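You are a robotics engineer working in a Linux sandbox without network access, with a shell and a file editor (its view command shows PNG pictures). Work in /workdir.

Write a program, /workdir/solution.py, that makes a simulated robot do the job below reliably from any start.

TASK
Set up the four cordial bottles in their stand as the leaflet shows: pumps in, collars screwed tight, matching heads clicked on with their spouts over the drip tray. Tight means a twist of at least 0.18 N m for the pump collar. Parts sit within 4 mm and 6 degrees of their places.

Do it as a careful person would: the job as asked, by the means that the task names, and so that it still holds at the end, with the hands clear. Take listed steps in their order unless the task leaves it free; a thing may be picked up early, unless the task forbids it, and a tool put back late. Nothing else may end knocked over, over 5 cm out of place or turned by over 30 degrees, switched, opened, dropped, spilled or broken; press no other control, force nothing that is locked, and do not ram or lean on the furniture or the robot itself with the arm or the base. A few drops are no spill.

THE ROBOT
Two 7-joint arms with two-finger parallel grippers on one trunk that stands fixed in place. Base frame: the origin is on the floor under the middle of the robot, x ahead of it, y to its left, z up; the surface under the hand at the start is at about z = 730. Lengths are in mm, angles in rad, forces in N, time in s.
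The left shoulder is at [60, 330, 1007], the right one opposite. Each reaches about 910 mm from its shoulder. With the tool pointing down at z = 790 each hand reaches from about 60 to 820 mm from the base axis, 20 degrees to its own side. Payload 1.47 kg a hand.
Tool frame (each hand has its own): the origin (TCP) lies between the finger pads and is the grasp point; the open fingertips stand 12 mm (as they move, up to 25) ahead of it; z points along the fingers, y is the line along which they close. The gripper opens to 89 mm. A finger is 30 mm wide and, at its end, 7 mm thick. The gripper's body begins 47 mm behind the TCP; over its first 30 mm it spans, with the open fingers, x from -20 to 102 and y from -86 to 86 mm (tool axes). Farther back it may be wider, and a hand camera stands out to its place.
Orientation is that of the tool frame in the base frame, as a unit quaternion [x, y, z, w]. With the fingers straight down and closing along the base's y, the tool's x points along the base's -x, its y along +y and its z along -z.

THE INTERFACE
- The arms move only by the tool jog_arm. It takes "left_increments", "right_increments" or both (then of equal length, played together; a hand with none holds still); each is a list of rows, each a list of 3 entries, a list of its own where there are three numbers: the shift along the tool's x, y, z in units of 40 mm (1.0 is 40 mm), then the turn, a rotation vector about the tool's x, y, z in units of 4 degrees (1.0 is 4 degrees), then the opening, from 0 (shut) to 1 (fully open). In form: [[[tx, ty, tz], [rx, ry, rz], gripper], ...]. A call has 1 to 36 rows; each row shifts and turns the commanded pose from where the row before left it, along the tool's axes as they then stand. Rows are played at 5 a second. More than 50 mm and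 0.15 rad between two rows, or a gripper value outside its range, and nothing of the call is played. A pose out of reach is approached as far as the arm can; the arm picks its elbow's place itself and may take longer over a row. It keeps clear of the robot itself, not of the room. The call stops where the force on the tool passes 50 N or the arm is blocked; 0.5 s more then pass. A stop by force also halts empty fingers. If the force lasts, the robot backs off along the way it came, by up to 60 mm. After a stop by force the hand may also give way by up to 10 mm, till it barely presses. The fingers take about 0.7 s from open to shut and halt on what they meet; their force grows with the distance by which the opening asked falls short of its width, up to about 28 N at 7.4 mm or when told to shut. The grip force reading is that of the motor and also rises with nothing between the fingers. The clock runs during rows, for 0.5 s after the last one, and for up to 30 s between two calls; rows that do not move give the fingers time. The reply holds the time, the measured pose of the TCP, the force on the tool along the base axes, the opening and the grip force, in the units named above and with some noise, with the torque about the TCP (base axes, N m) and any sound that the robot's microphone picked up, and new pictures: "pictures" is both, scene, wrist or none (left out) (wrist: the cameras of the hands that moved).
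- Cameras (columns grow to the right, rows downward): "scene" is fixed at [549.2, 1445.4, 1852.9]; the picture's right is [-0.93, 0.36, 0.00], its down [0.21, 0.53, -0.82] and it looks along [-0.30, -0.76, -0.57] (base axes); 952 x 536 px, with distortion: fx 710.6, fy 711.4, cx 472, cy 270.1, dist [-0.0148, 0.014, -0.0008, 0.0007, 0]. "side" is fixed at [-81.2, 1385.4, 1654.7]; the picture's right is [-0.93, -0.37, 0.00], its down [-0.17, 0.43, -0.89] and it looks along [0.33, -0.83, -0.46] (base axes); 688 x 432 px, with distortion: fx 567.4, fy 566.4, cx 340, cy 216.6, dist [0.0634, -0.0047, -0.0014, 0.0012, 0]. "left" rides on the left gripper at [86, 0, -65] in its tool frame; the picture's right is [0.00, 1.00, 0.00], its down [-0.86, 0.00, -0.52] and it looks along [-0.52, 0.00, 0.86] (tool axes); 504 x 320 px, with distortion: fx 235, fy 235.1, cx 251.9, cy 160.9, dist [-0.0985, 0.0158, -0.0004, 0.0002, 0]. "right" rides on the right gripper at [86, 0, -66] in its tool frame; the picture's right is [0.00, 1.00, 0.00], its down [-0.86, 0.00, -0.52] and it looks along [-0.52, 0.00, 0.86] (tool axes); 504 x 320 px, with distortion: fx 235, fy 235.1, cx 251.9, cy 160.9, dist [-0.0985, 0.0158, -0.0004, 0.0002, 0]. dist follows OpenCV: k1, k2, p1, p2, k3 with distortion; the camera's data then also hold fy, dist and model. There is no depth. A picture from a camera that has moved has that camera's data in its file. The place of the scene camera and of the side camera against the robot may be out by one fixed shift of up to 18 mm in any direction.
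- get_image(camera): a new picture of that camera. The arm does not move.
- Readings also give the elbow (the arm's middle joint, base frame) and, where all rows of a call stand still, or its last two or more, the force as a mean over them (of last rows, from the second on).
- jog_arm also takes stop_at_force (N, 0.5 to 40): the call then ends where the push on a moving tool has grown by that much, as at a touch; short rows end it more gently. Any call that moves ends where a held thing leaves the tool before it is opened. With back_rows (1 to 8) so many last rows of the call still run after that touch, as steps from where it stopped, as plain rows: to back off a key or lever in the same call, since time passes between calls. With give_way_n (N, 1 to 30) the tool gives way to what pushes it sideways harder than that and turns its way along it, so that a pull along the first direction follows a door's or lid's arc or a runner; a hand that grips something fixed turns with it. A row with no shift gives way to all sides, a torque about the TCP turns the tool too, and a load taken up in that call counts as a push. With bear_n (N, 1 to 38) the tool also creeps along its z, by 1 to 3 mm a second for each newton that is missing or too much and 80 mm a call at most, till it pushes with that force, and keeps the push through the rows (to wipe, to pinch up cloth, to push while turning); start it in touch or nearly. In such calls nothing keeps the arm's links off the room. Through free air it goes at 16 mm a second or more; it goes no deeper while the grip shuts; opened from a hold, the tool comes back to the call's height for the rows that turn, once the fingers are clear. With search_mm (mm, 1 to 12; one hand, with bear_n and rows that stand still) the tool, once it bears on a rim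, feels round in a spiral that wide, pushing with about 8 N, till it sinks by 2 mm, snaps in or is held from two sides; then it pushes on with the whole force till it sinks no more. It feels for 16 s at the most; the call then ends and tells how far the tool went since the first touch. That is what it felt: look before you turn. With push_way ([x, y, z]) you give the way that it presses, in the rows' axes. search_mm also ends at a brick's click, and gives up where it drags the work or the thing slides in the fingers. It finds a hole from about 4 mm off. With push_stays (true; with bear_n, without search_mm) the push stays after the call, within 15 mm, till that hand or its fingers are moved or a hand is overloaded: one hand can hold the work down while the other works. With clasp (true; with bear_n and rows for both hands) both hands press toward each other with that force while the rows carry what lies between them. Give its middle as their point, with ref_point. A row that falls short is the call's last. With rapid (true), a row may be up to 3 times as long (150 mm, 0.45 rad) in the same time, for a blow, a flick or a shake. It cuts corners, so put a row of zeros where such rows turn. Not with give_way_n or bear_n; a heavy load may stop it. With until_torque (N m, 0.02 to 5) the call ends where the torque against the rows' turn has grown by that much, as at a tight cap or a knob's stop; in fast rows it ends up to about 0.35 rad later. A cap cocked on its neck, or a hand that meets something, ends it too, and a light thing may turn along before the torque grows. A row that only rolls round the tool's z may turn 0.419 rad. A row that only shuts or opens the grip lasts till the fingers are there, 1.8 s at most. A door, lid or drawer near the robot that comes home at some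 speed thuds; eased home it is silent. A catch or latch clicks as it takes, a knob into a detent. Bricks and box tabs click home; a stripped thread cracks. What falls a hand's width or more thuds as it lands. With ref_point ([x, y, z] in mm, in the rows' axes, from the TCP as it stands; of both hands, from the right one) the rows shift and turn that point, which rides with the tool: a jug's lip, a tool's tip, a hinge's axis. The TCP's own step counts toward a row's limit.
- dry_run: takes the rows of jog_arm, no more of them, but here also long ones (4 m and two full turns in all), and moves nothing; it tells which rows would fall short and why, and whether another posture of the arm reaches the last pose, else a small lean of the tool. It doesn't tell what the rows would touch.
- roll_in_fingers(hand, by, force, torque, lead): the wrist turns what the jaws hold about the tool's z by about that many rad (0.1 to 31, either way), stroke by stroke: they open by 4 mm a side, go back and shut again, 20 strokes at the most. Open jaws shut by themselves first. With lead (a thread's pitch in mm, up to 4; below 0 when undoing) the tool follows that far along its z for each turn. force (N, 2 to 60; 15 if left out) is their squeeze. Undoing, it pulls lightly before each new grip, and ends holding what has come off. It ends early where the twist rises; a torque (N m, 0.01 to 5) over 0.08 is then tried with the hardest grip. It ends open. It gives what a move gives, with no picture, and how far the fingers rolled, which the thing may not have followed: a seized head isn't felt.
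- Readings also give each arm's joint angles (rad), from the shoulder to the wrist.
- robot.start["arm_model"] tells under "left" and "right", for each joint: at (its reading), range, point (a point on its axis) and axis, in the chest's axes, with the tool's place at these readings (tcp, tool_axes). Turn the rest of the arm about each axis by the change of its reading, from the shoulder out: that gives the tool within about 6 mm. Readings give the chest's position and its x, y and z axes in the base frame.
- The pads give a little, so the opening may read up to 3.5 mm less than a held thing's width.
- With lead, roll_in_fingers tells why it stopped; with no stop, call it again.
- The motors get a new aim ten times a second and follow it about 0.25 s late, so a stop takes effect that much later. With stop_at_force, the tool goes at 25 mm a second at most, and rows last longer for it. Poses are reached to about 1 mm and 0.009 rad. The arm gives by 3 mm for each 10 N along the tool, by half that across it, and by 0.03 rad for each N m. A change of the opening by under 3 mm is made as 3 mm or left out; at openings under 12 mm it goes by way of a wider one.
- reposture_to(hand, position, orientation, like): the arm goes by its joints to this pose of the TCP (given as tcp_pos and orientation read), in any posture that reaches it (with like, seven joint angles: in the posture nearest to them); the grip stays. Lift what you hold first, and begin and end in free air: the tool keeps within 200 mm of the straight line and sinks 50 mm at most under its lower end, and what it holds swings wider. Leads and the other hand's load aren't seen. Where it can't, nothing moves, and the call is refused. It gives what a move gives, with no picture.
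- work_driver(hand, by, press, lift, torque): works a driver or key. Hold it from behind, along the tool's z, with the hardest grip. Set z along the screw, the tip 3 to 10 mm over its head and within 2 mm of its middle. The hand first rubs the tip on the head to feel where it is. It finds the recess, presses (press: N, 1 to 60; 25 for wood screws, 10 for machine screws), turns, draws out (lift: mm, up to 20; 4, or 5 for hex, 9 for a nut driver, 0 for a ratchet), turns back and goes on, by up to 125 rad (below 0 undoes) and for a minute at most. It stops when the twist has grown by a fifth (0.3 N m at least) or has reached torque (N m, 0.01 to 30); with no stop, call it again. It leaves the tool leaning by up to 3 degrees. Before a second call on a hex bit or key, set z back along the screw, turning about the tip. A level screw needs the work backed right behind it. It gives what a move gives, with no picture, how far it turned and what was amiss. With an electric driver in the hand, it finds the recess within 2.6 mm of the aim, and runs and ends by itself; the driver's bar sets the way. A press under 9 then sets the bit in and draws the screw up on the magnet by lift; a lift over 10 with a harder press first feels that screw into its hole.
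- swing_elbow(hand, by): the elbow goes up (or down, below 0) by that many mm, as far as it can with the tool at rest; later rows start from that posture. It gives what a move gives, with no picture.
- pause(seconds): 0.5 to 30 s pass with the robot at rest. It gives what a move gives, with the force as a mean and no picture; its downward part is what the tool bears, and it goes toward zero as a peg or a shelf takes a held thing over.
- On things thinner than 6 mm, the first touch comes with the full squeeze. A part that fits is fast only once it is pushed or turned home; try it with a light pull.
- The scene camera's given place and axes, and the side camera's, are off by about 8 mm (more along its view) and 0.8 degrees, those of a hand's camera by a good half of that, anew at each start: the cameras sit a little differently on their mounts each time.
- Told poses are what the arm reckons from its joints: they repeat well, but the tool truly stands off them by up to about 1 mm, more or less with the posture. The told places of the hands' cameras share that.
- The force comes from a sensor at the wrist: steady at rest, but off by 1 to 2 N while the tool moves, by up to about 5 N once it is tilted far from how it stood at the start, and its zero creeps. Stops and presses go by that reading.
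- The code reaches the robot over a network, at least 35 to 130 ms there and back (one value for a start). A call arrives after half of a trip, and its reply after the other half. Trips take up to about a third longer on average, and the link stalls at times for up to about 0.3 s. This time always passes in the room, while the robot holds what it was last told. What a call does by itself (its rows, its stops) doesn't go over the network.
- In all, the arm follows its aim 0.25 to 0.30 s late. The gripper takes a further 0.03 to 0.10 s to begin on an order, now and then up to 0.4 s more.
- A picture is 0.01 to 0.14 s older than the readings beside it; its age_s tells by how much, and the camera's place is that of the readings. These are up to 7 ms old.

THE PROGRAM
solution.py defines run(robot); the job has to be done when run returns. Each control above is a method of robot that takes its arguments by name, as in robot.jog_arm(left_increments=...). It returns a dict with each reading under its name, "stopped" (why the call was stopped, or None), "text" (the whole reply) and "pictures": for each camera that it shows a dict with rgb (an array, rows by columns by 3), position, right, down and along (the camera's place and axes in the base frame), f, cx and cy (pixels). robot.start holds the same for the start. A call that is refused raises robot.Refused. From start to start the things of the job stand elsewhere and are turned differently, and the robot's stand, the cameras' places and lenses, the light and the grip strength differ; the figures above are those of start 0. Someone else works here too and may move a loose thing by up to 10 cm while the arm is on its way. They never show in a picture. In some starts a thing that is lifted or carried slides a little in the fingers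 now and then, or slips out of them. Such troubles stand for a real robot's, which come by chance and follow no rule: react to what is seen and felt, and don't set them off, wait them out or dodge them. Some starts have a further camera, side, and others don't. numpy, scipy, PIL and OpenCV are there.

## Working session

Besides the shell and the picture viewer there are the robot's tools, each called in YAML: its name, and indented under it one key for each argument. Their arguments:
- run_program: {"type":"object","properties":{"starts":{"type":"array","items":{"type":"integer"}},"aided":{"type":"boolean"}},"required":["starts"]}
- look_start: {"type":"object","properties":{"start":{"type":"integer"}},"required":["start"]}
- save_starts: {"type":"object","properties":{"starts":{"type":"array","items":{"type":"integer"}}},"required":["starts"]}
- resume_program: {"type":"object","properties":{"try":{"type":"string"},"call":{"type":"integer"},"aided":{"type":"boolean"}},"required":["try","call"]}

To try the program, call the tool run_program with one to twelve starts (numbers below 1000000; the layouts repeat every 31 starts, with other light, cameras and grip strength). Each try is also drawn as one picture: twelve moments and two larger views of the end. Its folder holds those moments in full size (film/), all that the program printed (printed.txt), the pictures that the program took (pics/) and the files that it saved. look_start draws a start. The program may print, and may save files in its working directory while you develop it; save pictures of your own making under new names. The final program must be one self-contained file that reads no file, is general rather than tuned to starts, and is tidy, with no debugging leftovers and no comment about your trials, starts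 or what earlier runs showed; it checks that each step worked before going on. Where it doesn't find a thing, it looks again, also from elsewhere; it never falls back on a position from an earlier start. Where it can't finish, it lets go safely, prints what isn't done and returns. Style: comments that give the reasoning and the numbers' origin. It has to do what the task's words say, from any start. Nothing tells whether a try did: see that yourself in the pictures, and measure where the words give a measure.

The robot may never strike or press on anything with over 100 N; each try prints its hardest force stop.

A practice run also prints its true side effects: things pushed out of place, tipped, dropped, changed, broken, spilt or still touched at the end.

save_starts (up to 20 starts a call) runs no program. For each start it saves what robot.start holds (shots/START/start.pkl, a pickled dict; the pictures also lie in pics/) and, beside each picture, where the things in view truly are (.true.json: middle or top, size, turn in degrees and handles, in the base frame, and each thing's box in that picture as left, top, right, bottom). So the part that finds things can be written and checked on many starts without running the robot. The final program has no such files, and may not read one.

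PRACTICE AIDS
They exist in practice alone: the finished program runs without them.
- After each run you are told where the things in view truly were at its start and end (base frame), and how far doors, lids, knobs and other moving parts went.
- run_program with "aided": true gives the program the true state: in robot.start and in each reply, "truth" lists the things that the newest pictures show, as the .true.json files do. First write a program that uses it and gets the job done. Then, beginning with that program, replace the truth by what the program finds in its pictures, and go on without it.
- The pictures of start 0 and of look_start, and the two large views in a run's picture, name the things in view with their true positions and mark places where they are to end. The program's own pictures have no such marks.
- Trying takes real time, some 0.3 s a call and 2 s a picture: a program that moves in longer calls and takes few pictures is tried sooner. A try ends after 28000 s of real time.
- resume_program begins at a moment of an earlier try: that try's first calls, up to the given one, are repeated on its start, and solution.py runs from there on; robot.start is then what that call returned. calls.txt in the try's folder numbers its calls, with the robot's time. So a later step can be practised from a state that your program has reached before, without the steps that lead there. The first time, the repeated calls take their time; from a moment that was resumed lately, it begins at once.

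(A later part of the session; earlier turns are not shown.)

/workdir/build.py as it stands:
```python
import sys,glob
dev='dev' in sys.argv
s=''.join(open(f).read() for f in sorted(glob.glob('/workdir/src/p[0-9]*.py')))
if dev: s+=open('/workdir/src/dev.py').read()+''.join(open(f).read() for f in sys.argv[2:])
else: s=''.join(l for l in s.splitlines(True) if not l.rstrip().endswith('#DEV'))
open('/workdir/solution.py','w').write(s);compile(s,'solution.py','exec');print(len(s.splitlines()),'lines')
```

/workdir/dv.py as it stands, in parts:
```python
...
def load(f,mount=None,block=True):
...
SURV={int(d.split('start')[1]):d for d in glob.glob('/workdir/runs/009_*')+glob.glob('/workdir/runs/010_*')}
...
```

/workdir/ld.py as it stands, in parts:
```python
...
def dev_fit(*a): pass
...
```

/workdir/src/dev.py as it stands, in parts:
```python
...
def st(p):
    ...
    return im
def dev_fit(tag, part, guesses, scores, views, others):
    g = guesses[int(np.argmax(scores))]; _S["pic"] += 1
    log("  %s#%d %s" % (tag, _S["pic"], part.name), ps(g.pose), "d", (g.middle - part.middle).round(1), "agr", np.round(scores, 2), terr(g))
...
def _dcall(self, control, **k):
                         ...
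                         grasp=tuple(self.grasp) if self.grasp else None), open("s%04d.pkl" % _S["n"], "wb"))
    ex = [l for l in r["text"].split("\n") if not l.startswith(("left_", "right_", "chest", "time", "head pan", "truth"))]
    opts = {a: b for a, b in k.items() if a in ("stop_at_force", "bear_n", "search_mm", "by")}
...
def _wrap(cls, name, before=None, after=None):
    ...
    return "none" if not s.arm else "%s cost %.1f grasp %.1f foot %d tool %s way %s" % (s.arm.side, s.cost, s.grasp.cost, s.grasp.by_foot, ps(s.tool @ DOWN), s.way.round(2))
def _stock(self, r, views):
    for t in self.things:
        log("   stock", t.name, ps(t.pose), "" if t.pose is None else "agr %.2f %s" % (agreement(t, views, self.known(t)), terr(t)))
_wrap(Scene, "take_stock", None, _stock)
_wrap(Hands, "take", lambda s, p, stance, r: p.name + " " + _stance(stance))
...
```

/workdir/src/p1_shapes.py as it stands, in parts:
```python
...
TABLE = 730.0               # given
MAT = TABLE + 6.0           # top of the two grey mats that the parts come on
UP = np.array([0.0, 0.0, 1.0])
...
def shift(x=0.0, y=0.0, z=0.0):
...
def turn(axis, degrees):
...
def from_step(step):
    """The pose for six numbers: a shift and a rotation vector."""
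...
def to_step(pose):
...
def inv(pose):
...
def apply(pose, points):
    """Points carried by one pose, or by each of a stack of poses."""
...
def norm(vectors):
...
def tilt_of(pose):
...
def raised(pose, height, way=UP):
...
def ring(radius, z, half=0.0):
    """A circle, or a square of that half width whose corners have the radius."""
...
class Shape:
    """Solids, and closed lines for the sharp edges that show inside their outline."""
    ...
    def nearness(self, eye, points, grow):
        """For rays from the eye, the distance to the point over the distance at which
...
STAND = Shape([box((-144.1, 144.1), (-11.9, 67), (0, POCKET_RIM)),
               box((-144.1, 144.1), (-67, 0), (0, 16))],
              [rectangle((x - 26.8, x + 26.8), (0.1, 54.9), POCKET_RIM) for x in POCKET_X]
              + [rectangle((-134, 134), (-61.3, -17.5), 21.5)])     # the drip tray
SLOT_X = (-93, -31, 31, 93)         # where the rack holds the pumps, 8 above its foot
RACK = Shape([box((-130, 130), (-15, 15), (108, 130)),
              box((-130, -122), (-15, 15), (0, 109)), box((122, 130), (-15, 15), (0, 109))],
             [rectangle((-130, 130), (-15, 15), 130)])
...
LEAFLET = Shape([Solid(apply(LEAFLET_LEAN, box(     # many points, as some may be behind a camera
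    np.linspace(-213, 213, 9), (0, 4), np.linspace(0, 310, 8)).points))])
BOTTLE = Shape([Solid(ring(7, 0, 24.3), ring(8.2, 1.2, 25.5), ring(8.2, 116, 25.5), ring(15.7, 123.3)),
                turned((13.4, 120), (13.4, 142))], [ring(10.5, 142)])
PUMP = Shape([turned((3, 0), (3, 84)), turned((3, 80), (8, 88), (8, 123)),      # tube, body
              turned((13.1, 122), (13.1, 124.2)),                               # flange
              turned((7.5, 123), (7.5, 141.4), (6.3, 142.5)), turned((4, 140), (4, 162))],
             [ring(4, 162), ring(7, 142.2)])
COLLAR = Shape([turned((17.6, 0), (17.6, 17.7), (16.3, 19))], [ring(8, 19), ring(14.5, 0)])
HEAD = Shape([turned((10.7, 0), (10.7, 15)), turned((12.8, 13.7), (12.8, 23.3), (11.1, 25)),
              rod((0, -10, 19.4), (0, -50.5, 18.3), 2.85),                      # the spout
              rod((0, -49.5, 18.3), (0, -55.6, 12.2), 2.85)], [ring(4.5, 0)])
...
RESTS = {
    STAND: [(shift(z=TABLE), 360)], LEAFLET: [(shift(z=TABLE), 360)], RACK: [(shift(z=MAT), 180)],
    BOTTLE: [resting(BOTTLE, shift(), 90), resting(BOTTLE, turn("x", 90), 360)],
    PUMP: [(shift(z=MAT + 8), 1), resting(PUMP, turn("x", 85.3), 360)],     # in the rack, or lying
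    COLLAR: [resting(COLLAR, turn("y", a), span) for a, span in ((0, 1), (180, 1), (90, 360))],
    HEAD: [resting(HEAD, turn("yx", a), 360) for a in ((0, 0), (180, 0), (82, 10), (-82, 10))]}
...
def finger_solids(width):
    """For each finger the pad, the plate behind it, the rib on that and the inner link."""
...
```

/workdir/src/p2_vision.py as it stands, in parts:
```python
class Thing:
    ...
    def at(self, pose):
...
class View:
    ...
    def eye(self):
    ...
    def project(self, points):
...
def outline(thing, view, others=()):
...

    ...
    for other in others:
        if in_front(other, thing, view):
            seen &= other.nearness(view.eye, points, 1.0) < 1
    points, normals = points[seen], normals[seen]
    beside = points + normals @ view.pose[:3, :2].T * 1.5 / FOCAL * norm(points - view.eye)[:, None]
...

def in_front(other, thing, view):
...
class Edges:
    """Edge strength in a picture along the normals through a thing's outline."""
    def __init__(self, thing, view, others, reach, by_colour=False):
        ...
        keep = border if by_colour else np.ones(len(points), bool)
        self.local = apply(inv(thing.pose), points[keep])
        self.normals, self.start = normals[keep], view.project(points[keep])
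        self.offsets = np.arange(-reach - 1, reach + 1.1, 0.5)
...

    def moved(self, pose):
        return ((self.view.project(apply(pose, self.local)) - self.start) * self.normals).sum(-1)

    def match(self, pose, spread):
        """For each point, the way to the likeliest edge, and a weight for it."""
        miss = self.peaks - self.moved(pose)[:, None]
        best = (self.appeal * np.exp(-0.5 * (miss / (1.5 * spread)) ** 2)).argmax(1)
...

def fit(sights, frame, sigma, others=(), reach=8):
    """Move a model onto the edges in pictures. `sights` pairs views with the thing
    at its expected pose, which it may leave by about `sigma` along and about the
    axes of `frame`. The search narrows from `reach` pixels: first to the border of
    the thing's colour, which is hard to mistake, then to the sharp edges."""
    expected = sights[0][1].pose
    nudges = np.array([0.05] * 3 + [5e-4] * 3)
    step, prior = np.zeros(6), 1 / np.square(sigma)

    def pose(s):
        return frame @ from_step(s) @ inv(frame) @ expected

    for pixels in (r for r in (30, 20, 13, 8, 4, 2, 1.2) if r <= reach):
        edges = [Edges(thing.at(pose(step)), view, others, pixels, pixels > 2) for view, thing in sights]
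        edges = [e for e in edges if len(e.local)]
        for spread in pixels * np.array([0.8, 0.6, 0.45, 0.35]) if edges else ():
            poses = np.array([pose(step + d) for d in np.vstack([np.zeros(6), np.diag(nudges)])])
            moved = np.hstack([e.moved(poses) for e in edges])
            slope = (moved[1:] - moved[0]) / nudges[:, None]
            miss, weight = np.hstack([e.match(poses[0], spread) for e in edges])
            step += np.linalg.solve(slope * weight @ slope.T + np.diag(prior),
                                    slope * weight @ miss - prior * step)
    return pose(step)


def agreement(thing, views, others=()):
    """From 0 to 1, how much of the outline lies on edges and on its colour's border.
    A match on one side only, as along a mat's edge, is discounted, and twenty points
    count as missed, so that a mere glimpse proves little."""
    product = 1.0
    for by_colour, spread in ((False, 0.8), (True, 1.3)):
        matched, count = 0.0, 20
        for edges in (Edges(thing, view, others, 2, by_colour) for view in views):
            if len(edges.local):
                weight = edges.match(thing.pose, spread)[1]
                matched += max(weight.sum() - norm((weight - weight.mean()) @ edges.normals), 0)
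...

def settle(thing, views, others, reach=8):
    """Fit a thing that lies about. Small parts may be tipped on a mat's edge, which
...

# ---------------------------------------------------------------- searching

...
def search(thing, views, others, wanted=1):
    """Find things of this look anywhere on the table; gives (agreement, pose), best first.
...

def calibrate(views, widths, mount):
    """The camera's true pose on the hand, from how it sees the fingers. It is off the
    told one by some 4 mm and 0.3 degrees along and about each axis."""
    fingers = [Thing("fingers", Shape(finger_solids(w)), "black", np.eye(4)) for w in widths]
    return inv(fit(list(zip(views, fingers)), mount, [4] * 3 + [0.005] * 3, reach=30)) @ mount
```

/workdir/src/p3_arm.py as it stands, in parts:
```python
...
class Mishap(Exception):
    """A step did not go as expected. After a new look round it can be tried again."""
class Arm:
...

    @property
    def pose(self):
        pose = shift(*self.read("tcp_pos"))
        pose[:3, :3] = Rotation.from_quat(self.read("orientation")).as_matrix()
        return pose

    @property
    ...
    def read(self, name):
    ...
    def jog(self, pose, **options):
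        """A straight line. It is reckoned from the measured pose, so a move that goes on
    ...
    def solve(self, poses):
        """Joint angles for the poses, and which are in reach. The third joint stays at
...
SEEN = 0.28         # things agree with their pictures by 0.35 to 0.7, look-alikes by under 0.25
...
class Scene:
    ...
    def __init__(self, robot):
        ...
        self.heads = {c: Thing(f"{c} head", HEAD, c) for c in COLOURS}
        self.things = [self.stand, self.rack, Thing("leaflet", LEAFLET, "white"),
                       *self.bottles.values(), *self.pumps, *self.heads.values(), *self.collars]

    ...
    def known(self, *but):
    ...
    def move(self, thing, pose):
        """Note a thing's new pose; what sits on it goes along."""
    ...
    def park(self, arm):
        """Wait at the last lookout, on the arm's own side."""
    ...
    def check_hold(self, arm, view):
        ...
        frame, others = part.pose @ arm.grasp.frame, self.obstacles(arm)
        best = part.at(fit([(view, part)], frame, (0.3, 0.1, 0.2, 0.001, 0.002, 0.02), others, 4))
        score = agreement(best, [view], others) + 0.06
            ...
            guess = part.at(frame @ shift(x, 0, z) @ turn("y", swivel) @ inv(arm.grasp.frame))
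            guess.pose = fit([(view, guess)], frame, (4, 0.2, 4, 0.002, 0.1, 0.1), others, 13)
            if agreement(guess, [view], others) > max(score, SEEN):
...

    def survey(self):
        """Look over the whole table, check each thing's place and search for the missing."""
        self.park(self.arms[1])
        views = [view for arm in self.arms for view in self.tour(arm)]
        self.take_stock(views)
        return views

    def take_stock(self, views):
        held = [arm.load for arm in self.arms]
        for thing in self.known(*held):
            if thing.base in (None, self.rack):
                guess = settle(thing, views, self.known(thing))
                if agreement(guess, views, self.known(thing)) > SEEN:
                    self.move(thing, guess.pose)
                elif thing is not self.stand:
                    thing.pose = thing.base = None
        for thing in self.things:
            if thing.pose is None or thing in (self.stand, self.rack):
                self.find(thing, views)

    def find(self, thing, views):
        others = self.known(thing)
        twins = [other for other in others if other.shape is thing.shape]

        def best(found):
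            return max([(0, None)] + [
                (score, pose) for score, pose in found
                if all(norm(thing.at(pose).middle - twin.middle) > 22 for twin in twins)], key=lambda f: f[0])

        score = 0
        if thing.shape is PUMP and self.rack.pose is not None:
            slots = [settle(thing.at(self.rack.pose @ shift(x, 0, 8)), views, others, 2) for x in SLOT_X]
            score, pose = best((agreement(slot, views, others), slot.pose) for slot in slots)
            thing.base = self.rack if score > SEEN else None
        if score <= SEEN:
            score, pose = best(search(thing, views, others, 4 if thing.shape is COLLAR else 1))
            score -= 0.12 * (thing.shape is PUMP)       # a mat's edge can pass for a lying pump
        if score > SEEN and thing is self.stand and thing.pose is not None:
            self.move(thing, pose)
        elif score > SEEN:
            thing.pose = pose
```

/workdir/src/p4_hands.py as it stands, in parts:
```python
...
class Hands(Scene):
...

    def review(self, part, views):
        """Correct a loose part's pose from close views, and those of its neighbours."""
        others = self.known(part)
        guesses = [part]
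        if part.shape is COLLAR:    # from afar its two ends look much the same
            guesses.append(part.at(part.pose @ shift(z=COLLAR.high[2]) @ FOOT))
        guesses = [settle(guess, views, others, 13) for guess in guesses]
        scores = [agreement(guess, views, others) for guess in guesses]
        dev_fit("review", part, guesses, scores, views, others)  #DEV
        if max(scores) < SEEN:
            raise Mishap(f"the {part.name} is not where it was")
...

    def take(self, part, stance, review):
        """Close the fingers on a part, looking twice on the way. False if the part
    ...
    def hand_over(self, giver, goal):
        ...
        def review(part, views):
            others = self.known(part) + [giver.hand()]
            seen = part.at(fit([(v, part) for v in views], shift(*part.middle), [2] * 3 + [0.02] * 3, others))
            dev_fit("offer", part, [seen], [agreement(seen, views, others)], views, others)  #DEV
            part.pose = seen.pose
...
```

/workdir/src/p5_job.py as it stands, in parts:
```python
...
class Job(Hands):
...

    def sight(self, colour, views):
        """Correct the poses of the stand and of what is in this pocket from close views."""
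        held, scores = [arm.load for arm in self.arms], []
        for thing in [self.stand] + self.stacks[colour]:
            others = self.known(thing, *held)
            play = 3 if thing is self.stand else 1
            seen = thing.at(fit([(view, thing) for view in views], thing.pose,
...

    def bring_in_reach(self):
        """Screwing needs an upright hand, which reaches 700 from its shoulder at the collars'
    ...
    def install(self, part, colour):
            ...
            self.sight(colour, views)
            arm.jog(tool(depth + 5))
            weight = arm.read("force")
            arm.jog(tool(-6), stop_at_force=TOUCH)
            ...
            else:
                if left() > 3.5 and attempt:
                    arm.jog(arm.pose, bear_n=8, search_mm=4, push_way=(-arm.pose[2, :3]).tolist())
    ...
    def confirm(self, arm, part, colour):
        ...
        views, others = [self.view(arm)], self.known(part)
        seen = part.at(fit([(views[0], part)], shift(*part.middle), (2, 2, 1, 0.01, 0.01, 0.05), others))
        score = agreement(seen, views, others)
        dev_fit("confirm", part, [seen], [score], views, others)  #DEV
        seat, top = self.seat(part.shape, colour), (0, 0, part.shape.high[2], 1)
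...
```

View /workdir/v/a.png

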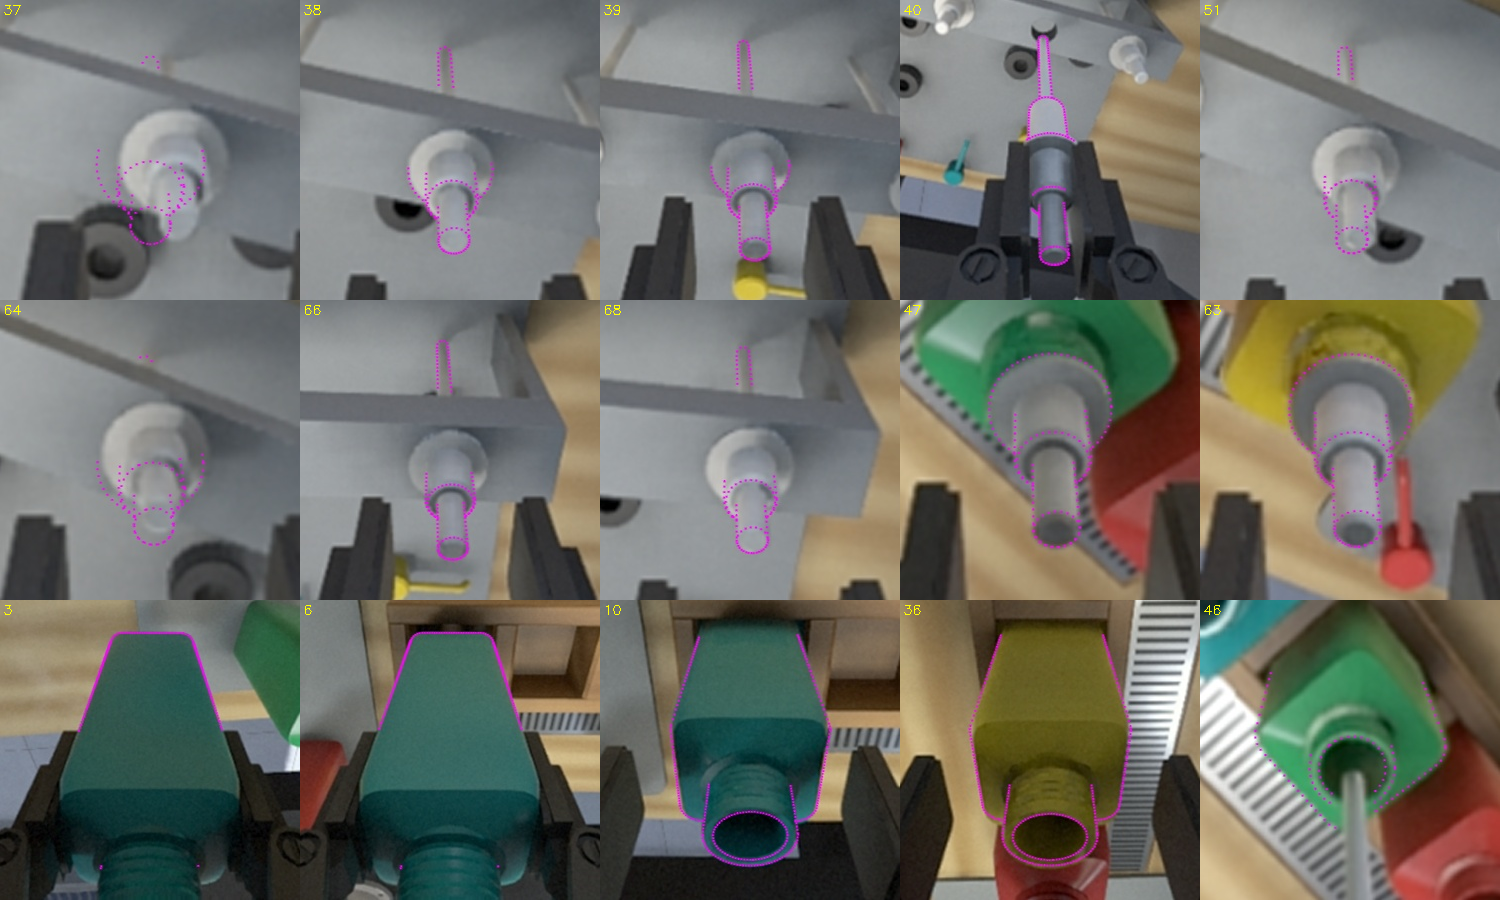

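```bash
cd /workdir && python3 - <<'EOF'
s=open('src/p2_vision.py').read()
def rep(a,b):
    global s
    assert s.count(a)>=1,a
    s=s.replace(a,b)
rep("seen &= other.nearness(view.eye, points, 1.0) < 1\n","seen &= other.nearness(view.eye, points, 1.0) < 1.02\n")
a=s.index('def fit(');b=s.index('def agreement(')
s=s[:a]+'''def fit(sights, frame, sigma, others=(), reach=8):
    """The motion that brings things onto the edges in pictures. `sights` pairs views
    with things at their expected poses, which they may leave together by about `sigma`
    along and about the axes of `frame`. The search narrows from `reach` pixels: first to
    the border of a thing's colour, which is hard to mistake, then to the sharp edges."""
    nudges = np.array([0.05] * 3 + [5e-4] * 3)
    step, prior = np.zeros(6), np.diag(1 / np.square(np.maximum(sigma, 1e-5)))
    first = sights[0][1][0]
    if first.shape in (PUMP, COLLAR):       # their turn about their own axis can't be seen
        prior[3:, 3:] += 1e8 * np.outer(*[first.pose[:3, 2] @ frame[:3, :3]] * 2)

    def motion(step):
        return frame @ from_step(step) @ inv(frame)

    for pixels in (r for r in (30, 20, 13, 8, 4, 2, 1.2) if r <= reach):
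        start, edges = motion(step), []
        for view, things in sights:
            moved = [thing.at(start @ thing.pose) for thing in things]
            edges += [Edges(thing, view, [*others, *moved], pixels, pixels > 2) for thing in moved]
        edges = [e for e in edges if len(e.points)]
        for spread in pixels * np.array([0.8, 0.6, 0.45, 0.35]) if edges else ():
            motions = np.array([motion(step + d) for d in np.vstack([np.zeros(6), np.diag(nudges)])]) @ inv(start)
            moved = np.hstack([e.moved(motions) for e in edges])
            slope = (moved[1:] - moved[0]) / nudges[:, None]
            miss, weight = np.hstack([e.match(motions[0], spread) for e in edges])
            weight /= max(spread, 1) ** 2
            step += np.linalg.solve(slope * weight @ slope.T + prior, slope * weight @ miss - prior @ step)
    return motion(step)


def fitted(thing, views, frame, sigma, others=(), reach=8):
    return thing.at(fit([(view, [thing]) for view in views], frame, sigma, others, reach) @ thing.pose)


'''+s[b:]
rep("        if in_front(other, thing, view):","        if other is not thing and in_front(other, thing, view):")
rep('''        self.local = apply(inv(thing.pose), points[keep])
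        self.normals, self.start = normals[keep], view.project(points[keep])''','''        self.points, self.normals, self.start = points[keep], normals[keep], view.project(points[keep])''')
rep('''    def moved(self, pose):
        return ((self.view.project(apply(pose, self.local)) - self.start) * self.normals).sum(-1)

    def match(self, pose, spread):''','''    def moved(self, motion):
        return ((self.view.project(apply(motion, self.points)) - self.start) * self.normals).sum(-1)

    def match(self, motion, spread):''')
rep("self.moved(pose)[:, None]","self.moved(motion)[:, None]")
rep("if len(edges.local):","if len(edges.points):")
rep("edges.match(thing.pose, spread)","edges.match(np.eye(4), spread)")
rep('''    fingers = [Thing("fingers", Shape(finger_solids(w)), "black", np.eye(4)) for w in widths]''','''    fingers = [[Thing("fingers", Shape(finger_solids(w)), "black", np.eye(4))] for w in widths]''')
open('src/p2_vision.py','w').write(s)
s=open('src/p1_shapes.py').read()
rep("[ring(10.5, 142)])","[ring(10.5, 142), ring(8.2, 116, 25.5)])")
open('src/p1_shapes.py','w').write(s)
EOF
cat > t2.py <<'EOF'
from ld import *
M=pickle.load(open('mounts.pkl','rb'))
A=[]
for s in sorted(SURV):
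    if s in(0,7): continue
    vs,T=survey(s);row='%2d'%s
    for c in 'LR':
        V=[v for v in vs if v.name[0]==c];row+=' |'+c
        for sh,nm in ((STAND,'S'),(BOTTLE,'b'),(RACK,'R'),(PUMP,'p'),(HEAD,'h'),(COLLAR,'c')):
            if (c=='L')!=(sh is BOTTLE) and sh is not STAND: continue
            e=[fitted(t,V,shift(*t.middle),(5,5,5,0,0,.1),[o for o in T if o is not t],2).pose[2,3]-t.pose[2,3] for t in T if t.shape is sh and not t.tilt]
            row+=' %s%5.1f'%(nm,np.mean(e))+('±%.1f'%np.std(e) if len(e)>1 else '');A.append((c+nm,np.mean(e)))
        # mount correction from truth
        sights=[]
        for v in V:
            import copy;w=copy.copy(v);w.pose=M[s,c];sights.append((w,[t.at(inv(v.tool)@t.pose) for t in T if not t.tilt]))
        m=fit(sights,shift(0,0,15),(0,0,2,.01,.01,.01),(),2);st=to_step(shift(0,0,-15)@inv(m)@shift(0,0,15))
        row+=' m z%.1f r%s'%(st[2],np.degrees(st[3:]).round(2))
        A+=[('mz',st[2]),('rx',np.degrees(st[3])),('ry',np.degrees(st[4])),('rz',np.degrees(st[5]))]
    print(row,flush=True)
for k in dict(A): x=[b for a,b in A if a==k];print(k,'%.2f %.2f'%(np.nanmean(x),np.nanstd(x)))
EOF
python3 t2.py 2>&1 | grep -v Warn
```

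```text
 3 |L S -3.4 b -1.5±0.2 m z0.1 r[-0.02 -0.19 -0.07] |R S -4.2 R -0.7 p -1.0±0.3 h -3.3±0.3 c -2.7±0.4 m z-0.6 r[-0.15 -0.23 -0.06]
 4 |L S -3.5 b -0.9±0.8 m z-0.2 r[-0.03 -0.28  0.  ] |R S -3.8 R -2.2 p -1.6±0.4 h -2.5±0.0 c -2.5±0.4 m z-2.3 r[-0.07 -0.05  0.1 ]
 6 |L S -1.7 b -0.8±0.6 m z-0.3 r[-0.08 -0.18 -0.13] |R S -2.5 R -6.3 p -3.8±0.1 h -7.1±0.4 c -8.2 m z0.2 r[-0.14 -0.68 -0.11]
 9 |L S -4.6 b -1.1±0.6 m z-0.6 r[ 0.15 -0.24  0.24] |R S -1.0 R -1.0 p -0.3±0.1 h -1.1±0.1 c -0.9±0.1 m z0.0 r[-0.05 -0.09  0.12]
10 |L S -4.4 b -1.8±1.0 m z-1.2 r[-0.03 -0.23 -0.05] |R S -2.6 R -1.3 p -0.8±0.2 h -3.2±0.2 c -2.7±0.1 m z0.2 r[-0.05 -0.19 -0.16]
14 |L S -5.0 b -3.7±1.4 m z-1.3 r[-0.2  -0.62 -0.23] |R S  0.0 R -1.7 p -0.9±0.4 h -2.3±0.3 c -1.0±0.8 m z-0.4 r[ 0.09 -0.2   0.19]
16 |L S -3.4 b  0.0±1.0 m z-0.1 r[ 0.17 -0.26  0.17] |R S -4.8 R -2.2 p -2.0±0.5 h -3.5±2.0 c -4.7±0.5 m z-0.6 r[-0.31 -0.43 -0.31]
17 |L S -4.0 b -2.1±0.6 m z1.0 r[ 0.01 -0.39  0.05] |R S -3.1 R -2.6 p -1.8±0.9 h -4.8±0.4 c -4.6±0.3 m z-0.0 r[-0.04 -0.31  0.17]
18 |L S -4.7 b -1.4±0.3 m z-0.2 r[ 0.16 -0.32  0.33] |R S -3.0 R -1.5 p -1.0±0.1 h -1.9±1.2 c -1.5±0.3 m z-1.5 r[-0.12 -0.19 -0.12]
21 |L S -3.3 b -2.0±0.5 m z-0.9 r[ 0.05 -0.14  0.08] |R S -2.8 R -2.4 p -1.1±0.3 h -3.4±0.4 c -2.8±0.1 m z-0.1 r[ 0.08 -0.18  0.25]
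22 |L S -6.2 b -2.5±1.5 m z-0.3 r[ 0.27 -0.43  0.22] |R S -5.0 R -2.0 p -1.2±0.6 h -5.1±0.1 c -4.1±0.3 m z0.4 r[-0.09 -0.44  0.15]
24 |L S -3.4 b -1.8±0.8 m z-0.8 r[ 0.04 -0.23  0.11] |R S -3.7 R -1.6 p -0.9±0.3 h -3.8±0.3 c -2.8±0.1 m z-0.6 r[-0.15 -0.12 -0.  ]
26 |L S -1.7 b -0.2±0.9 m z-0.5 r[-0.04 -0.06  0.  ] |R S -2.4 R -0.9 p -0.6±0.3 h -1.9±0.4 c -1.4±0.4 m z-0.8 r[-0.04 -0.03  0.06]
28 |L S -2.0 b -1.8±0.2 m z-0.9 r[-0.07 -0.11 -0.13] |R S -3.2 R -1.5 p -1.5±0.2 h -2.5±0.3 c -2.0±0.3 m z-2.1 r[-0.11 -0.04  0.01]
29 |L S -9.1 b -3.0±0.7 m z-0.2 r[-0.33 -0.38 -0.35] |R S -2.6 R -1.8 p -0.9±0.4 h -3.5±0.2 c -2.7±0.1 m z-0.9 r[-0.12 -0.13  0.01]
30 |L S -3.3 b -3.2±1.0 m z-0.3 r[-0.11 -0.51 -0.24] |R S -2.0 R -1.2 p -0.5±0.4 h -2.3±0.6 c -2.2±0.2 m z0.6 r[-0.11 -0.24  0.07]
LS -3.97 1.76
Lb -1.73 1.01
mz -0.48 0.69
rx -0.05 0.13
ry -0.25 0.16
rz 0.01 0.16
RS -2.92 1.24
RR -1.93 1.24
Rp -1.24 0.80
Rh -3.26 1.44
Rc -2.93 1.76
```

```bash
cd /workdir && cat > ed.py <<'EOF'
class F:
    def __init__(s,n):
        import glob;s.f=glob.glob(f'/workdir/src/{n}*')[0];s.s=open(s.f).read()
    def rep(s,a,b):
        assert s.s.count(a)>=1,a
        s.s=s.s.replace(a,b);s.w();return s
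    def cut(s,a,b,new):
        i=s.s.index(a);j=s.s.index(b,i+1) if b else len(s.s)
        s.s=s.s[:i]+new+s.s[j:];s.w();return s
    def w(s): open(s.f,'w').write(s.s)
EOF
python3 - <<'EOF'
from ed import F
F('p2').cut('def settle(','# ---------------------------------------------------------------- searching','''def settle(thing, views, others, reach=8, rise=3.0):
    """Fit a thing that lies about. Small parts may be tipped on a mat's edge, which makes
    11 degrees or more; a fit within 6 degrees of a plain rest is levelled. Pictures tell
    height poorly, so it is only used to choose between the table and a mat."""
    if len(RESTS[thing.shape]) > 1:
        thing, reach = fitted(thing, views, shift(*thing.middle), (15, 15, rise, 0.1, 0.1, 0.3), others, reach), 2
        upward = max((rest[2, :3] for rest, _ in RESTS[thing.shape]), key=lambda up: up @ thing.pose[2, :3])
        level = Rotation.align_vectors([UP], [thing.pose[:3, :3] @ upward])[0].as_rotvec()
        if norm(level) < np.radians(6):
            thing.pose = from_step(np.r_[thing.middle, level]) @ shift(*-thing.middle) @ thing.pose
        if thing.lowest < MAT + 4:
            thing.pose = raised(thing.pose, (MAT if thing.lowest > TABLE + 3 else TABLE) - thing.lowest)
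    return fitted(thing, views, shift(*thing.middle), (15, 15, 0, 0, 0, 0.3), others, reach)


''').rep('''    @property
    def radius(self):''','''    @property
    def lowest(self):
        return apply(self.pose, self.shape.points)[:, 2].min()

    @property
    def radius(self):''').cut('def calibrate(',None,'''def calibrate(views, widths, mount):
    """The camera's true pose on the hand, from how it sees the fingers. It is off the
    told one by some 4 mm and 0.3 degrees along and about each axis."""
    fingers = [[Thing("fingers", Shape(finger_solids(w)), "black", np.eye(4))] for w in widths]
    return inv(fit(list(zip(views, fingers)), mount, [4] * 3 + [0.005] * 3, reach=30)) @ mount


def true_up(views, things, mount):
    """The fingers fix the camera's direction only roughly. Things of known height, seen
    from opposite sides, correct it. The views are changed to suit."""
    tools = [view.pose @ inv(mount) for view in views]
    for view in views:
        view.pose = mount
    sights = [(view, [thing.at(inv(tool) @ thing.pose) for thing in things]) for view, tool in zip(views, tools)]
    mount = inv(fit(sights, shift(z=10), (0, 0, 0, 0.005, 0.005, 0.005), reach=4)) @ mount
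    for view, tool in zip(views, tools):
        view.pose = tool @ mount
    return mount
''')
F('p3').rep('''best = part.at(fit([(view, part)], frame, (0.3, 0.1, 0.2, 0.001, 0.002, 0.02), others, 4))''','''best = fitted(part, [view], frame, (1, 0.2, 0, 0, 0, 0.02), others, 8)''').rep('''guess.pose = fit([(view, guess)], frame, (4, 0.2, 4, 0.002, 0.1, 0.1), others, 13)''','''guess = fitted(guess, [view], frame, (4, 0.2, 4, 0, 0.1, 0.1), others, 13)''').cut('    def survey(',None,'''    def survey(self):
        """Look over the whole table, check each thing's place and search for the missing."""
        first = self.stand.pose is None
        self.park(self.arms[1])
        tours = {arm: self.tour(arm) for arm in self.arms}
        views = sum(tours.values(), [])
        for things in [self.things[:2], self.things[:2], self.things] if first else []:
            self.take_stock(things, views)
            for arm, tour in tours.items():
                arm.mount = true_up(tour, self.known(self.leaflet), arm.mount)
        self.take_stock(self.things, views)
        return views

    def take_stock(self, things, views):
        for thing in things:
            loose = thing.base is not self.stand and not any(arm.load is thing for arm in self.arms)
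            if thing.pose is not None and loose and not self.refit(thing, views):
                if thing is self.stand:
                    self.find(thing, views)
                else:
                    thing.pose = thing.base = None
        for thing in things:
            if thing.pose is None:
                self.find(thing, views)

    def refit(self, thing, views, rise=3.0):
        """Correct a thing's pose, and tell whether the views bear it out. The stand and the
        rack are fitted with all that sits in them, which itself has about 1 mm of play."""
        group = [thing] + [rider for rider in self.known() if rider.base is thing]
        others = self.known(*group, *(arm.load for arm in self.arms))
        if thing.base:
            guesses = [fitted(thing, views, thing.pose, (1, 1, 0, 0, 0, 0.03), others, 4)]
        elif len(group) > 1:
            motion = fit([(view, group) for view in views], thing.pose, (5, 5, 0, 0, 0, 0.05), others)
            guesses = [member.at(motion @ member.pose) for member in group]
            others += guesses
        else:       # a collar's two ends look much the same, so both are tried
            ends = [shift()] + [shift(z=COLLAR.high[2]) @ turn("y", 180)] * (thing.shape is COLLAR)
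            guesses = [settle(thing.at(thing.pose @ end), views, others, 8, rise) for end in ends]
        scores = [agreement(guess, views, others) for guess in guesses]
        seen = guesses[0 if len(group) > 1 else np.argmax(scores)]
        if len(views) < 5: dev_fit("refit", thing, seen, scores, views, others)  #DEV
        if max(scores) > SEEN:
            self.move(thing, seen.pose)
        return max(scores) > SEEN

    def find(self, thing, views):
        others = self.known(thing)
        twins = [other for other in others if other.shape is thing.shape]

        def best(found):
            return max([(0, None)] + [
                (score, pose) for score, pose in found
                if all(norm(thing.at(pose).middle - twin.middle) > 22 for twin in twins)], key=lambda f: f[0])

        score = 0
        if thing.shape is PUMP and self.rack.pose is not None:
            slots = [thing.at(self.rack.pose @ shift(x, 0, 8)) for x in SLOT_X]
            score, pose = best((agreement(slot, views, others), slot.pose) for slot in slots)
            thing.base = self.rack if score > SEEN else None
        if score <= SEEN:
            score, pose = best(search(thing, views, others, 4 if thing.shape is COLLAR else 1))
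            score -= 0.12 * (thing.shape is PUMP)       # a mat's edge can pass for a lying pump
        if score > SEEN and thing.pose is not None:
            self.move(thing, pose)
        elif score > SEEN:
            thing.pose = pose
''').rep('''        self.things = [self.stand, self.rack, Thing("leaflet", LEAFLET, "white"),
''','''        self.leaflet = Thing("leaflet", LEAFLET, "white")
        self.things = [self.stand, self.rack, self.leaflet,
''')
F('p4').cut('    def review(','    def take(','''    def review(self, part, views):
        """Correct a loose part's pose from close views. They come from one side only,
        so its height stays as the look round gave it."""
        if part.base:
            self.refit(part.base, views)
        before = part.middle
        if not self.refit(part, views, 0.1) or norm(part.middle - before) > 8:
            raise Mishap(f"the {part.name} is not where it was")

''').rep('''seen = part.at(fit([(v, part) for v in views], shift(*part.middle), [2] * 3 + [0.02] * 3, others))''','''seen = fitted(part, views, shift(*part.middle), [2] * 3 + [0.02] * 3, others)''').rep('dev_fit("offer", part, [seen]','dev_fit("offer", part, seen')
F('p5').cut('    def sight(','    def bring_in_reach','''    def sight(self, colour, views):
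        """Correct the poses of the stand and of what is in this pocket from close views."""
        if not any([self.refit(thing, views) for thing in [self.stand] + self.stacks[colour]]):
            raise Mishap("the stand is not where it was")

''').rep('''            arm.jog(tool(depth + 5))
''','''            for height in (9, 6, 4):
                arm.jog(tool(depth + height), stop_at_force=TOUCH)
''').rep('if left() > 3.5 and attempt:','if left() > 6 and attempt:').rep('''seen = part.at(fit([(views[0], part)], shift(*part.middle), (2, 2, 1, 0.01, 0.01, 0.05), others))''','''seen = fitted(part, views, shift(*part.middle), (2, 2, 0.3, 0.01, 0.01, 0.05), others)''').rep('dev_fit("confirm", part, [seen]','dev_fit("confirm", part, seen')
F('dev').rep('''def dev_fit(tag, part, guesses, scores, views, others):
    g = guesses[int(np.argmax(scores))]; _S''','''def dev_fit(tag, part, g, scores, views, others):
    _S''').rep('def _stock(self, r, views):','def _stock(self, views):').rep('_wrap(Scene, "take_stock"','_wrap(Scene, "survey"').rep('"head pan", "truth"','"head pan", "truth", "left joints", "right joints"')
EOF
python3 build.py dev
cat > t3.py <<'EOF'
# offline survey test
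from ld import *
import types
M=pickle.load(open('mounts.pkl','rb'))
def fake_scene(cls=Job,s=0):
    st=pickle.load(open(f'shots/{s%31}/start.pkl','rb'));return cls(types.SimpleNamespace(start=st,Refused=ValueError))
if __name__=='__main__':
  for s in map(int,sys.argv[1:]):
    t0=time.time();vs,T=survey(s);J=fake_scene(s=s)
    for a,c in zip(J.arms,'LR'): a.mount=M[s,c]
    J.park=lambda a:0;J.tour=lambda a:[v for v in vs if v.name[0]==a.side[0].upper()]
    J.survey();row=''
    for t in J.things:
        tr=[x for x in T if x.shape is t.shape and x.colour==t.colour]
        if t.pose is None: row+=' MISSING '+t.name;continue
        row+=' %s%d'%(t.name.split()[-1][0],100*agreement(t,vs,J.known(t)))
        if tr:
            x=min(tr,key=lambda x:norm(t.middle-x.middle));e=t.middle-x.middle
            if x.tilt or tilt_of(t.pose)>1: row+='/t%d:%d'%(tilt_of(t.pose),x.tilt)
            if norm(e)>2.2 and not x.tilt: row+='!%s'%e.round(0)
    print(s,'%.0fs'%(time.time()-t0),row,flush=True);pickle.dump([t.pose for t in J.things],open(f'v/known{s}.pkl','wb'))
EOF
(python3 t3.py 3 4 6 9 10 14 16 17 > o1 2>&1 & python3 t3.py 18 21 22 24 26 28 29 30 > o2 2>&1; wait; cat o1 o2)
```

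```text
1550 lines
3 37s  s50 r71 l51 b56 b59 b63 b53 p61 p64 p60 p59 h56 h65/t180:180 h67 h55 c53 c52 c50/t11:11 c50/t9:11
4 39s  s58 r70 l45 b60 b62 b63 b62 p64 p65 p62 p62 h62 h60/t17:18 h67 h52 c57 c56 c56 c54/t12:12
6 43s  s56 r69 l50 b60 b52![-2. -1.  0.] b64 b65 p66 p61 p61 p56 h62 h58 h65 h54 c57 c53/t13:12 c55/t172:11 c42/t9:11
9 42s  s55 r62 l41 b59 b69 b47/t90:90 b62 p64 p64 p60 p60 h61 h60 h67 h57 c58 c57/t18:17 c59/t16:17 c48
10 41s  s51 r64 l50 b46 b56 b59 b54 p60 p59 p60 p51 h51 h53 h57 h55 c49 c46/t16:15 c47 c45/t172:11
14 39s  s47 r66 l44 b62 b61 b51/t90:90 b65 p66 p63 p61 p60 h61 h60 h69 h54 c62/t13:14 c56 c55 c55
16 39s  s53 r54 l38 b50 b59 b60 b59 p53 p54 p53 p53 h56 h47 h57 h50 c40 c37/t172:12 c39/t12:12 c35
17 39s  s58 r68 l57 b60 b64 b60 b61 p61 p57 p59 p55 h62 h58 h65 h50 c60 c61 c61 c59
18 37s  s55 r58 l36 b60/t10:11 b60 b59 b61 p61 p61 p61 p60 h53 h58 h64 h60 c51 c51 c51 c49
21 38s  s55 r73 l47 b43/t90:90 b58 b61 b53 p66 p60 p61 p58 h54 h58 h65 h56 c61 c59 c58 c57/t10:12
22 43s  s55 r65 l57 b61 b64 b65 b57 p57 p54 p54 p51 h57 h54/t180:180 h60 h57 c52 c52 c50 c50/t13:15
24 41s  s57 r66 l40 b60 b51 b67 b57 p67 p64 p62 p62 h65 h58 h58 h56 c55/t16:17 c53 c53/t18:18 c48
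26 41s  s57 r62 l37 b56 b56 b67 b58 p62 p60 p59 p58 h60 h58 h58/t180:180 h61 c61/t15:15 c52 c51 c49
28 40s  s57 r65 l39 b50 b61 b52 b60 p66 p65 p64 p64 h61 h58 h69 h60 c63/t14:14 c57 c48/t7:13 c45
29 39s  s51 r66 l49 b51 b58 b53 b60 p62 p58 p58 p55 h43 h54 h60 h60 c52/t19:18 c52/t14:13 c48 c46
30 39s  s47 r57 l39 b49 b53 b55 b54 p60 p56 p57 p56 h57 h53 h59 h51 c50 c47 c44 c42
```

run_program:
  starts: [19,2,5,9]
  aided: true

```text
start 19: the program ran to its end; ended at 914 s after 437 calls; force stops 0; side effects: none; picture: runs/013_start19/film.png
truly, at the start (base frame, mm): bottle stand middle [469.0, 78.0, 758.0], turned -89.0 degrees; cordial bottle middle [403.0, 504.0, 807.0], turned 85.0 degrees; pump middle [600.0, -137.0, 825.0], turned -90.0 degrees; cordial bottle middle [396.0, 406.0, 807.0], turned -14.0 degrees; pump middle [600.0, -199.0, 825.0], turned -90.0 degrees; cordial bottle middle [359.0, 317.0, 807.0], turned 1.0 degrees; pump middle [600.0, -261.0, 825.0], turned -90.0 degrees; cordial bottle middle [505.0, 397.0, 807.0], turned 88.0 degrees; pump middle [600.0, -323.0, 825.0], turned -90.0 degrees; pump collar middle [536.0, -142.0, 745.0], turned -23.0 degrees; pump head middle [366.0, -219.0, 748.0], turned 83.0 degrees; pump collar middle [460.0, -141.0, 745.0], turned 132.0 degrees; pump head middle [329.0, -341.0, 742.0], turned 178.0 degrees; pump collar middle [517.0, -261.0, 745.0], turned 109.0 degrees; pump head middle [380.0, -121.0, 748.0], turned 123.0 degrees; pump collar middle [549.0, -322.0, 745.0], turned 178.0 degrees
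truly, at the end (base frame, mm): bottle stand middle [467.0, 79.0, 758.0], turned -88.0 degrees; cordial bottle middle [491.0, 185.0, 817.0], turned 92.0 degrees; pump middle [499.0, -24.0, 847.0], turned -68.0 degrees; cordial bottle middle [494.0, 115.0, 817.0], turned -87.0 degrees; pump middle [493.0, 115.0, 847.0], turned -46.0 degrees; cordial bottle middle [496.0, 45.0, 817.0], turned -90.0 degrees; pump middle [491.0, 185.0, 847.0], turned -40.0 degrees; cordial bottle middle [498.0, -25.0, 817.0], turned 2.0 degrees; pump middle [498.0, 47.0, 847.0], turned -68.0 degrees; pump collar middle [536.0, -142.0, 745.0], turned -23.0 degrees; pump head middle [366.0, -219.0, 748.0], turned 83.0 degrees; pump collar middle [491.0, 185.0, 883.0], turned 136.0 degrees; pump head middle [329.0, -341.0, 742.0], turned 178.0 degrees; pump collar middle [494.0, 115.0, 883.0], turned -1.0 degrees; pump head middle [380.0, -121.0, 748.0], turned 123.0 degrees; pump collar middle [549.0, -322.0, 745.0], turned 178.0 degrees
the teal bottle does not go into its seat
the teal bottle does not go into its seat
the collar is not where it was
the collar is not where it was

start 2: the program ran to its end; ended at 663 s after 337 calls; force stops 0; side effects: pb collar2 is still touched; picture: runs/013_start2/film.png
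truly, at the start (base frame, mm): bottle stand middle [529.0, 97.0, 758.0], turned -177.0 degrees; cordial bottle middle [601.0, 491.0, 807.0], turned -90.0 degrees; pump middle [650.0, -87.0, 825.0], turned -90.0 degrees; cordial bottle middle [397.0, 314.0, 807.0], turned -144.0 degrees; pump middle [650.0, -149.0, 825.0], turned -90.0 degrees; cordial bottle middle [579.0, 400.0, 807.0], turned -171.0 degrees; pump middle [650.0, -211.0, 825.0], turned -90.0 degrees; cordial bottle middle [481.0, 436.0, 807.0], turned 30.0 degrees; pump middle [650.0, -273.0, 825.0], turned -90.0 degrees; pump collar middle [438.0, -13.0, 739.0], turned 95.0 degrees; pump head middle [475.0, -149.0, 748.0], turned -136.0 degrees; pump collar middle [605.0, -112.0, 745.0], turned -93.0 degrees; pump head middle [491.0, -305.0, 748.0], turned 81.0 degrees; pump collar middle [569.0, -45.0, 745.0], turned -41.0 degrees; pump head middle [378.0, -34.0, 742.0], turned -8.0 degrees; pump collar middle [591.0, -323.0, 745.0], turned 1.0 degrees
truly, at the end (base frame, mm): bottle stand middle [525.0, 97.0, 758.0], turned -177.0 degrees; cordial bottle middle [631.0, 75.0, 817.0], turned -88.0 degrees; pump middle [422.0, 65.0, 847.0], turned -77.0 degrees; cordial bottle middle [561.0, 72.0, 817.0], turned -176.0 degrees; pump middle [494.0, 69.0, 847.0], turned -59.0 degrees; cordial bottle middle [492.0, 68.0, 817.0], turned -177.0 degrees; pump middle [630.0, 76.0, 847.0], turned -64.0 degrees; cordial bottle middle [421.0, 64.0, 817.0], turned 4.0 degrees; pump middle [561.0, 72.0, 847.0], turned -56.0 degrees; pump collar middle [438.0, -13.0, 739.0], turned 95.0 degrees; pump head middle [475.0, -149.0, 748.0], turned -136.0 degrees; pump collar middle [561.0, -124.0, 791.0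], turned -93.0 degrees; pump head middle [491.0, -305.0, 748.0], turned 81.0 degrees; pump collar middle [569.0, -45.0, 745.0], turned -41.0 degrees; pump head middle [378.0, -34.0, 742.0], turned -8.0 degrees; pump collar middle [631.0, 75.0, 883.0], turned -68.0 degrees
the yellow bottle does not go into its seat
the right arm refused a move: it found no way there; nothing moved
rix(pose[:3, :3]).as_quat().tolist(),
                      like=joints.tolist())
  File "solution.py", line 1509, in _dcall
    r = _call(self, control, **k); _S["n"] += 1; _S["t"] = r["time"]
  File "solution.py", line 651, in call
    raise Mishap(f"the {self.side} arm refused a move: {refusal}") from refusal
<run_path>.Mishap: the right arm refused a move: it found no way there; nothing moved

start 5: the program ran to its end; ended at 498 s after 248 calls; force stops 0; side effects: none; picture: runs/013_start5/film.png
truly, at the start (base frame, mm): bottle stand middle [633.0, 128.0, 758.0], turned -94.0 degrees; cordial bottle middle [622.0, 487.0, 807.0], turned 94.0 degrees; pump middle [700.0, -93.0, 825.0], turned -89.0 degrees; cordial bottle middle [503.0, 366.0, 807.0], turned 71.0 degrees; pump middle [701.0, -155.0, 825.0], turned -89.0 degrees; cordial bottle middle [610.0, 349.0, 807.0], turned -45.0 degrees; pump middle [702.0, -216.0, 825.0], turned -89.0 degrees; cordial bottle middle [445.0, 445.0, 807.0], turned -92.0 degrees; pump middle [703.0, -278.0, 825.0], turned -89.0 degrees; pump collar middle [506.0, -96.0, 745.0], turned -4.0 degrees; pump head middle [493.0, -151.0, 748.0], turned 97.0 degrees; pump collar middle [601.0, -153.0, 745.0], turned -89.0 degrees; pump head middle [473.0, -323.0, 748.0], turned 48.0 degrees; pump collar middle [602.0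, -221.0, 745.0], turned -89.0 degrees; pump head middle [468.0, 0.0, 742.0], turned -137.0 degrees; pump collar middle [592.0, -302.0, 745.0], turned -67.0 degrees
truly, at the end (base frame, mm): bottle stand middle [633.0, 128.0, 758.0], turned -94.0 degrees; cordial bottle middle [667.0, 231.0, 817.0], turned 86.0 degrees; pump middle [667.0, 232.0, 847.0], turned -73.0 degrees; cordial bottle middle [662.0, 161.0, 817.0], turned -4.0 degrees; pump middle [701.0, -155.0, 825.0], turned -89.0 degrees; cordial bottle middle [658.0, 91.0, 817.0], turned 177.0 degrees; pump middle [702.0, -216.0, 825.0], turned -89.0 degrees; cordial bottle middle [653.0, 21.0, 817.0], turned 176.0 degrees; pump middle [703.0, -278.0, 825.0], turned -89.0 degrees; pump collar middle [506.0, -96.0, 745.0], turned -4.0 degrees; pump head middle [493.0, -151.0, 748.0], turned 97.0 degrees; pump collar middle [601.0, -153.0, 745.0], turned -89.0 degrees; pump head middle [473.0, -323.0, 748.0], turned 48.0 degrees; pump collar middle [602.0, -221.0, 745.0], turned -89.0 degrees; pump head middle [468.0, 0.0, 742.0], turned -137.0 degrees; pump collar middle [592.0, -302.0, 745.0], turned -67.0 degrees
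the pump is not where it was
the pump is not where it was
the pump is not where it was
the pump is not where it was

start 9: the program ran to its end; ended at 784 s after 388 calls; force stops 0; side effects: none; picture: runs/013_start9/film.png
truly, at the start (base frame, mm): bottle stand middle [524.0, 28.0, 758.0], turned -87.0 degrees; cordial bottle middle [499.0, 349.0, 807.0], turned 122.0 degrees; pump middle [600.0, -187.0, 825.0], turned -90.0 degrees; cordial bottle middle [381.0, 365.0, 807.0], turned -60.0 degrees; pump middle [600.0, -249.0, 825.0], turned -90.0 degrees; cordial bottle middle [395.0, 127.0, 756.0], turned -82.0 degrees; pump middle [600.0, -311.0, 825.0], turned -90.0 degrees; cordial bottle middle [484.0, 264.0, 807.0], turned 146.0 degrees; pump middle [600.0, -373.0, 825.0], turned -90.0 degrees; pump collar middle [415.0, -364.0, 745.0], turned -103.0 degrees; pump head middle [379.0, -221.0, 748.0], turned -172.0 degrees; pump collar middle [507.0, -171.0, 745.0], turned -150.0 degrees; pump head middle [554.0, -362.0, 748.0], turned 174.0 degrees; pump collar middle [336.0, -364.0, 744.0], turned -123.0 degrees; pump head middle [393.0, -133.0, 748.0], turned -136.0 degrees; pump collar middle [452.0, -424.0, 744.0], turned -166.0 degrees
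truly, at the end (base frame, mm): bottle stand middle [524.0, 30.0, 758.0], turned -87.0 degrees; cordial bottle middle [546.0, 137.0, 817.0], turned 94.0 degrees; pump middle [551.0, 66.0, 847.0], turned -126.0 degrees; cordial bottle middle [549.0, 67.0, 817.0], turned -177.0 degrees; pump middle [547.0, 136.0, 847.0], turned -47.0 degrees; cordial bottle middle [553.0, -2.0, 817.0], turned -87.0 degrees; pump middle [559.0, -71.0, 847.0], turned -66.0 degrees; cordial bottle middle [557.0, -72.0, 817.0], turned 93.0 degrees; pump middle [554.0, -1.0, 847.0], turned -46.0 degrees; pump collar middle [546.0, 137.0, 883.0], turned -109.0 degrees; pump head middle [379.0, -221.0, 748.0], turned -172.0 degrees; pump collar middle [507.0, -171.0, 745.0], turned -150.0 degrees; pump head middle [554.0, -362.0, 748.0], turned 174.0 degrees; pump collar middle [336.0, -364.0, 744.0], turned -123.0 degrees; pump head middle [393.0, -133.0, 748.0], turned -136.0 degrees; pump collar middle [452.0, -424.0, 744.0], turned -166.0 degrees
the green bottle does not go into its seat
a pose is out of the right arm's reach
the collar is not where it was
the collar is not where it was
```

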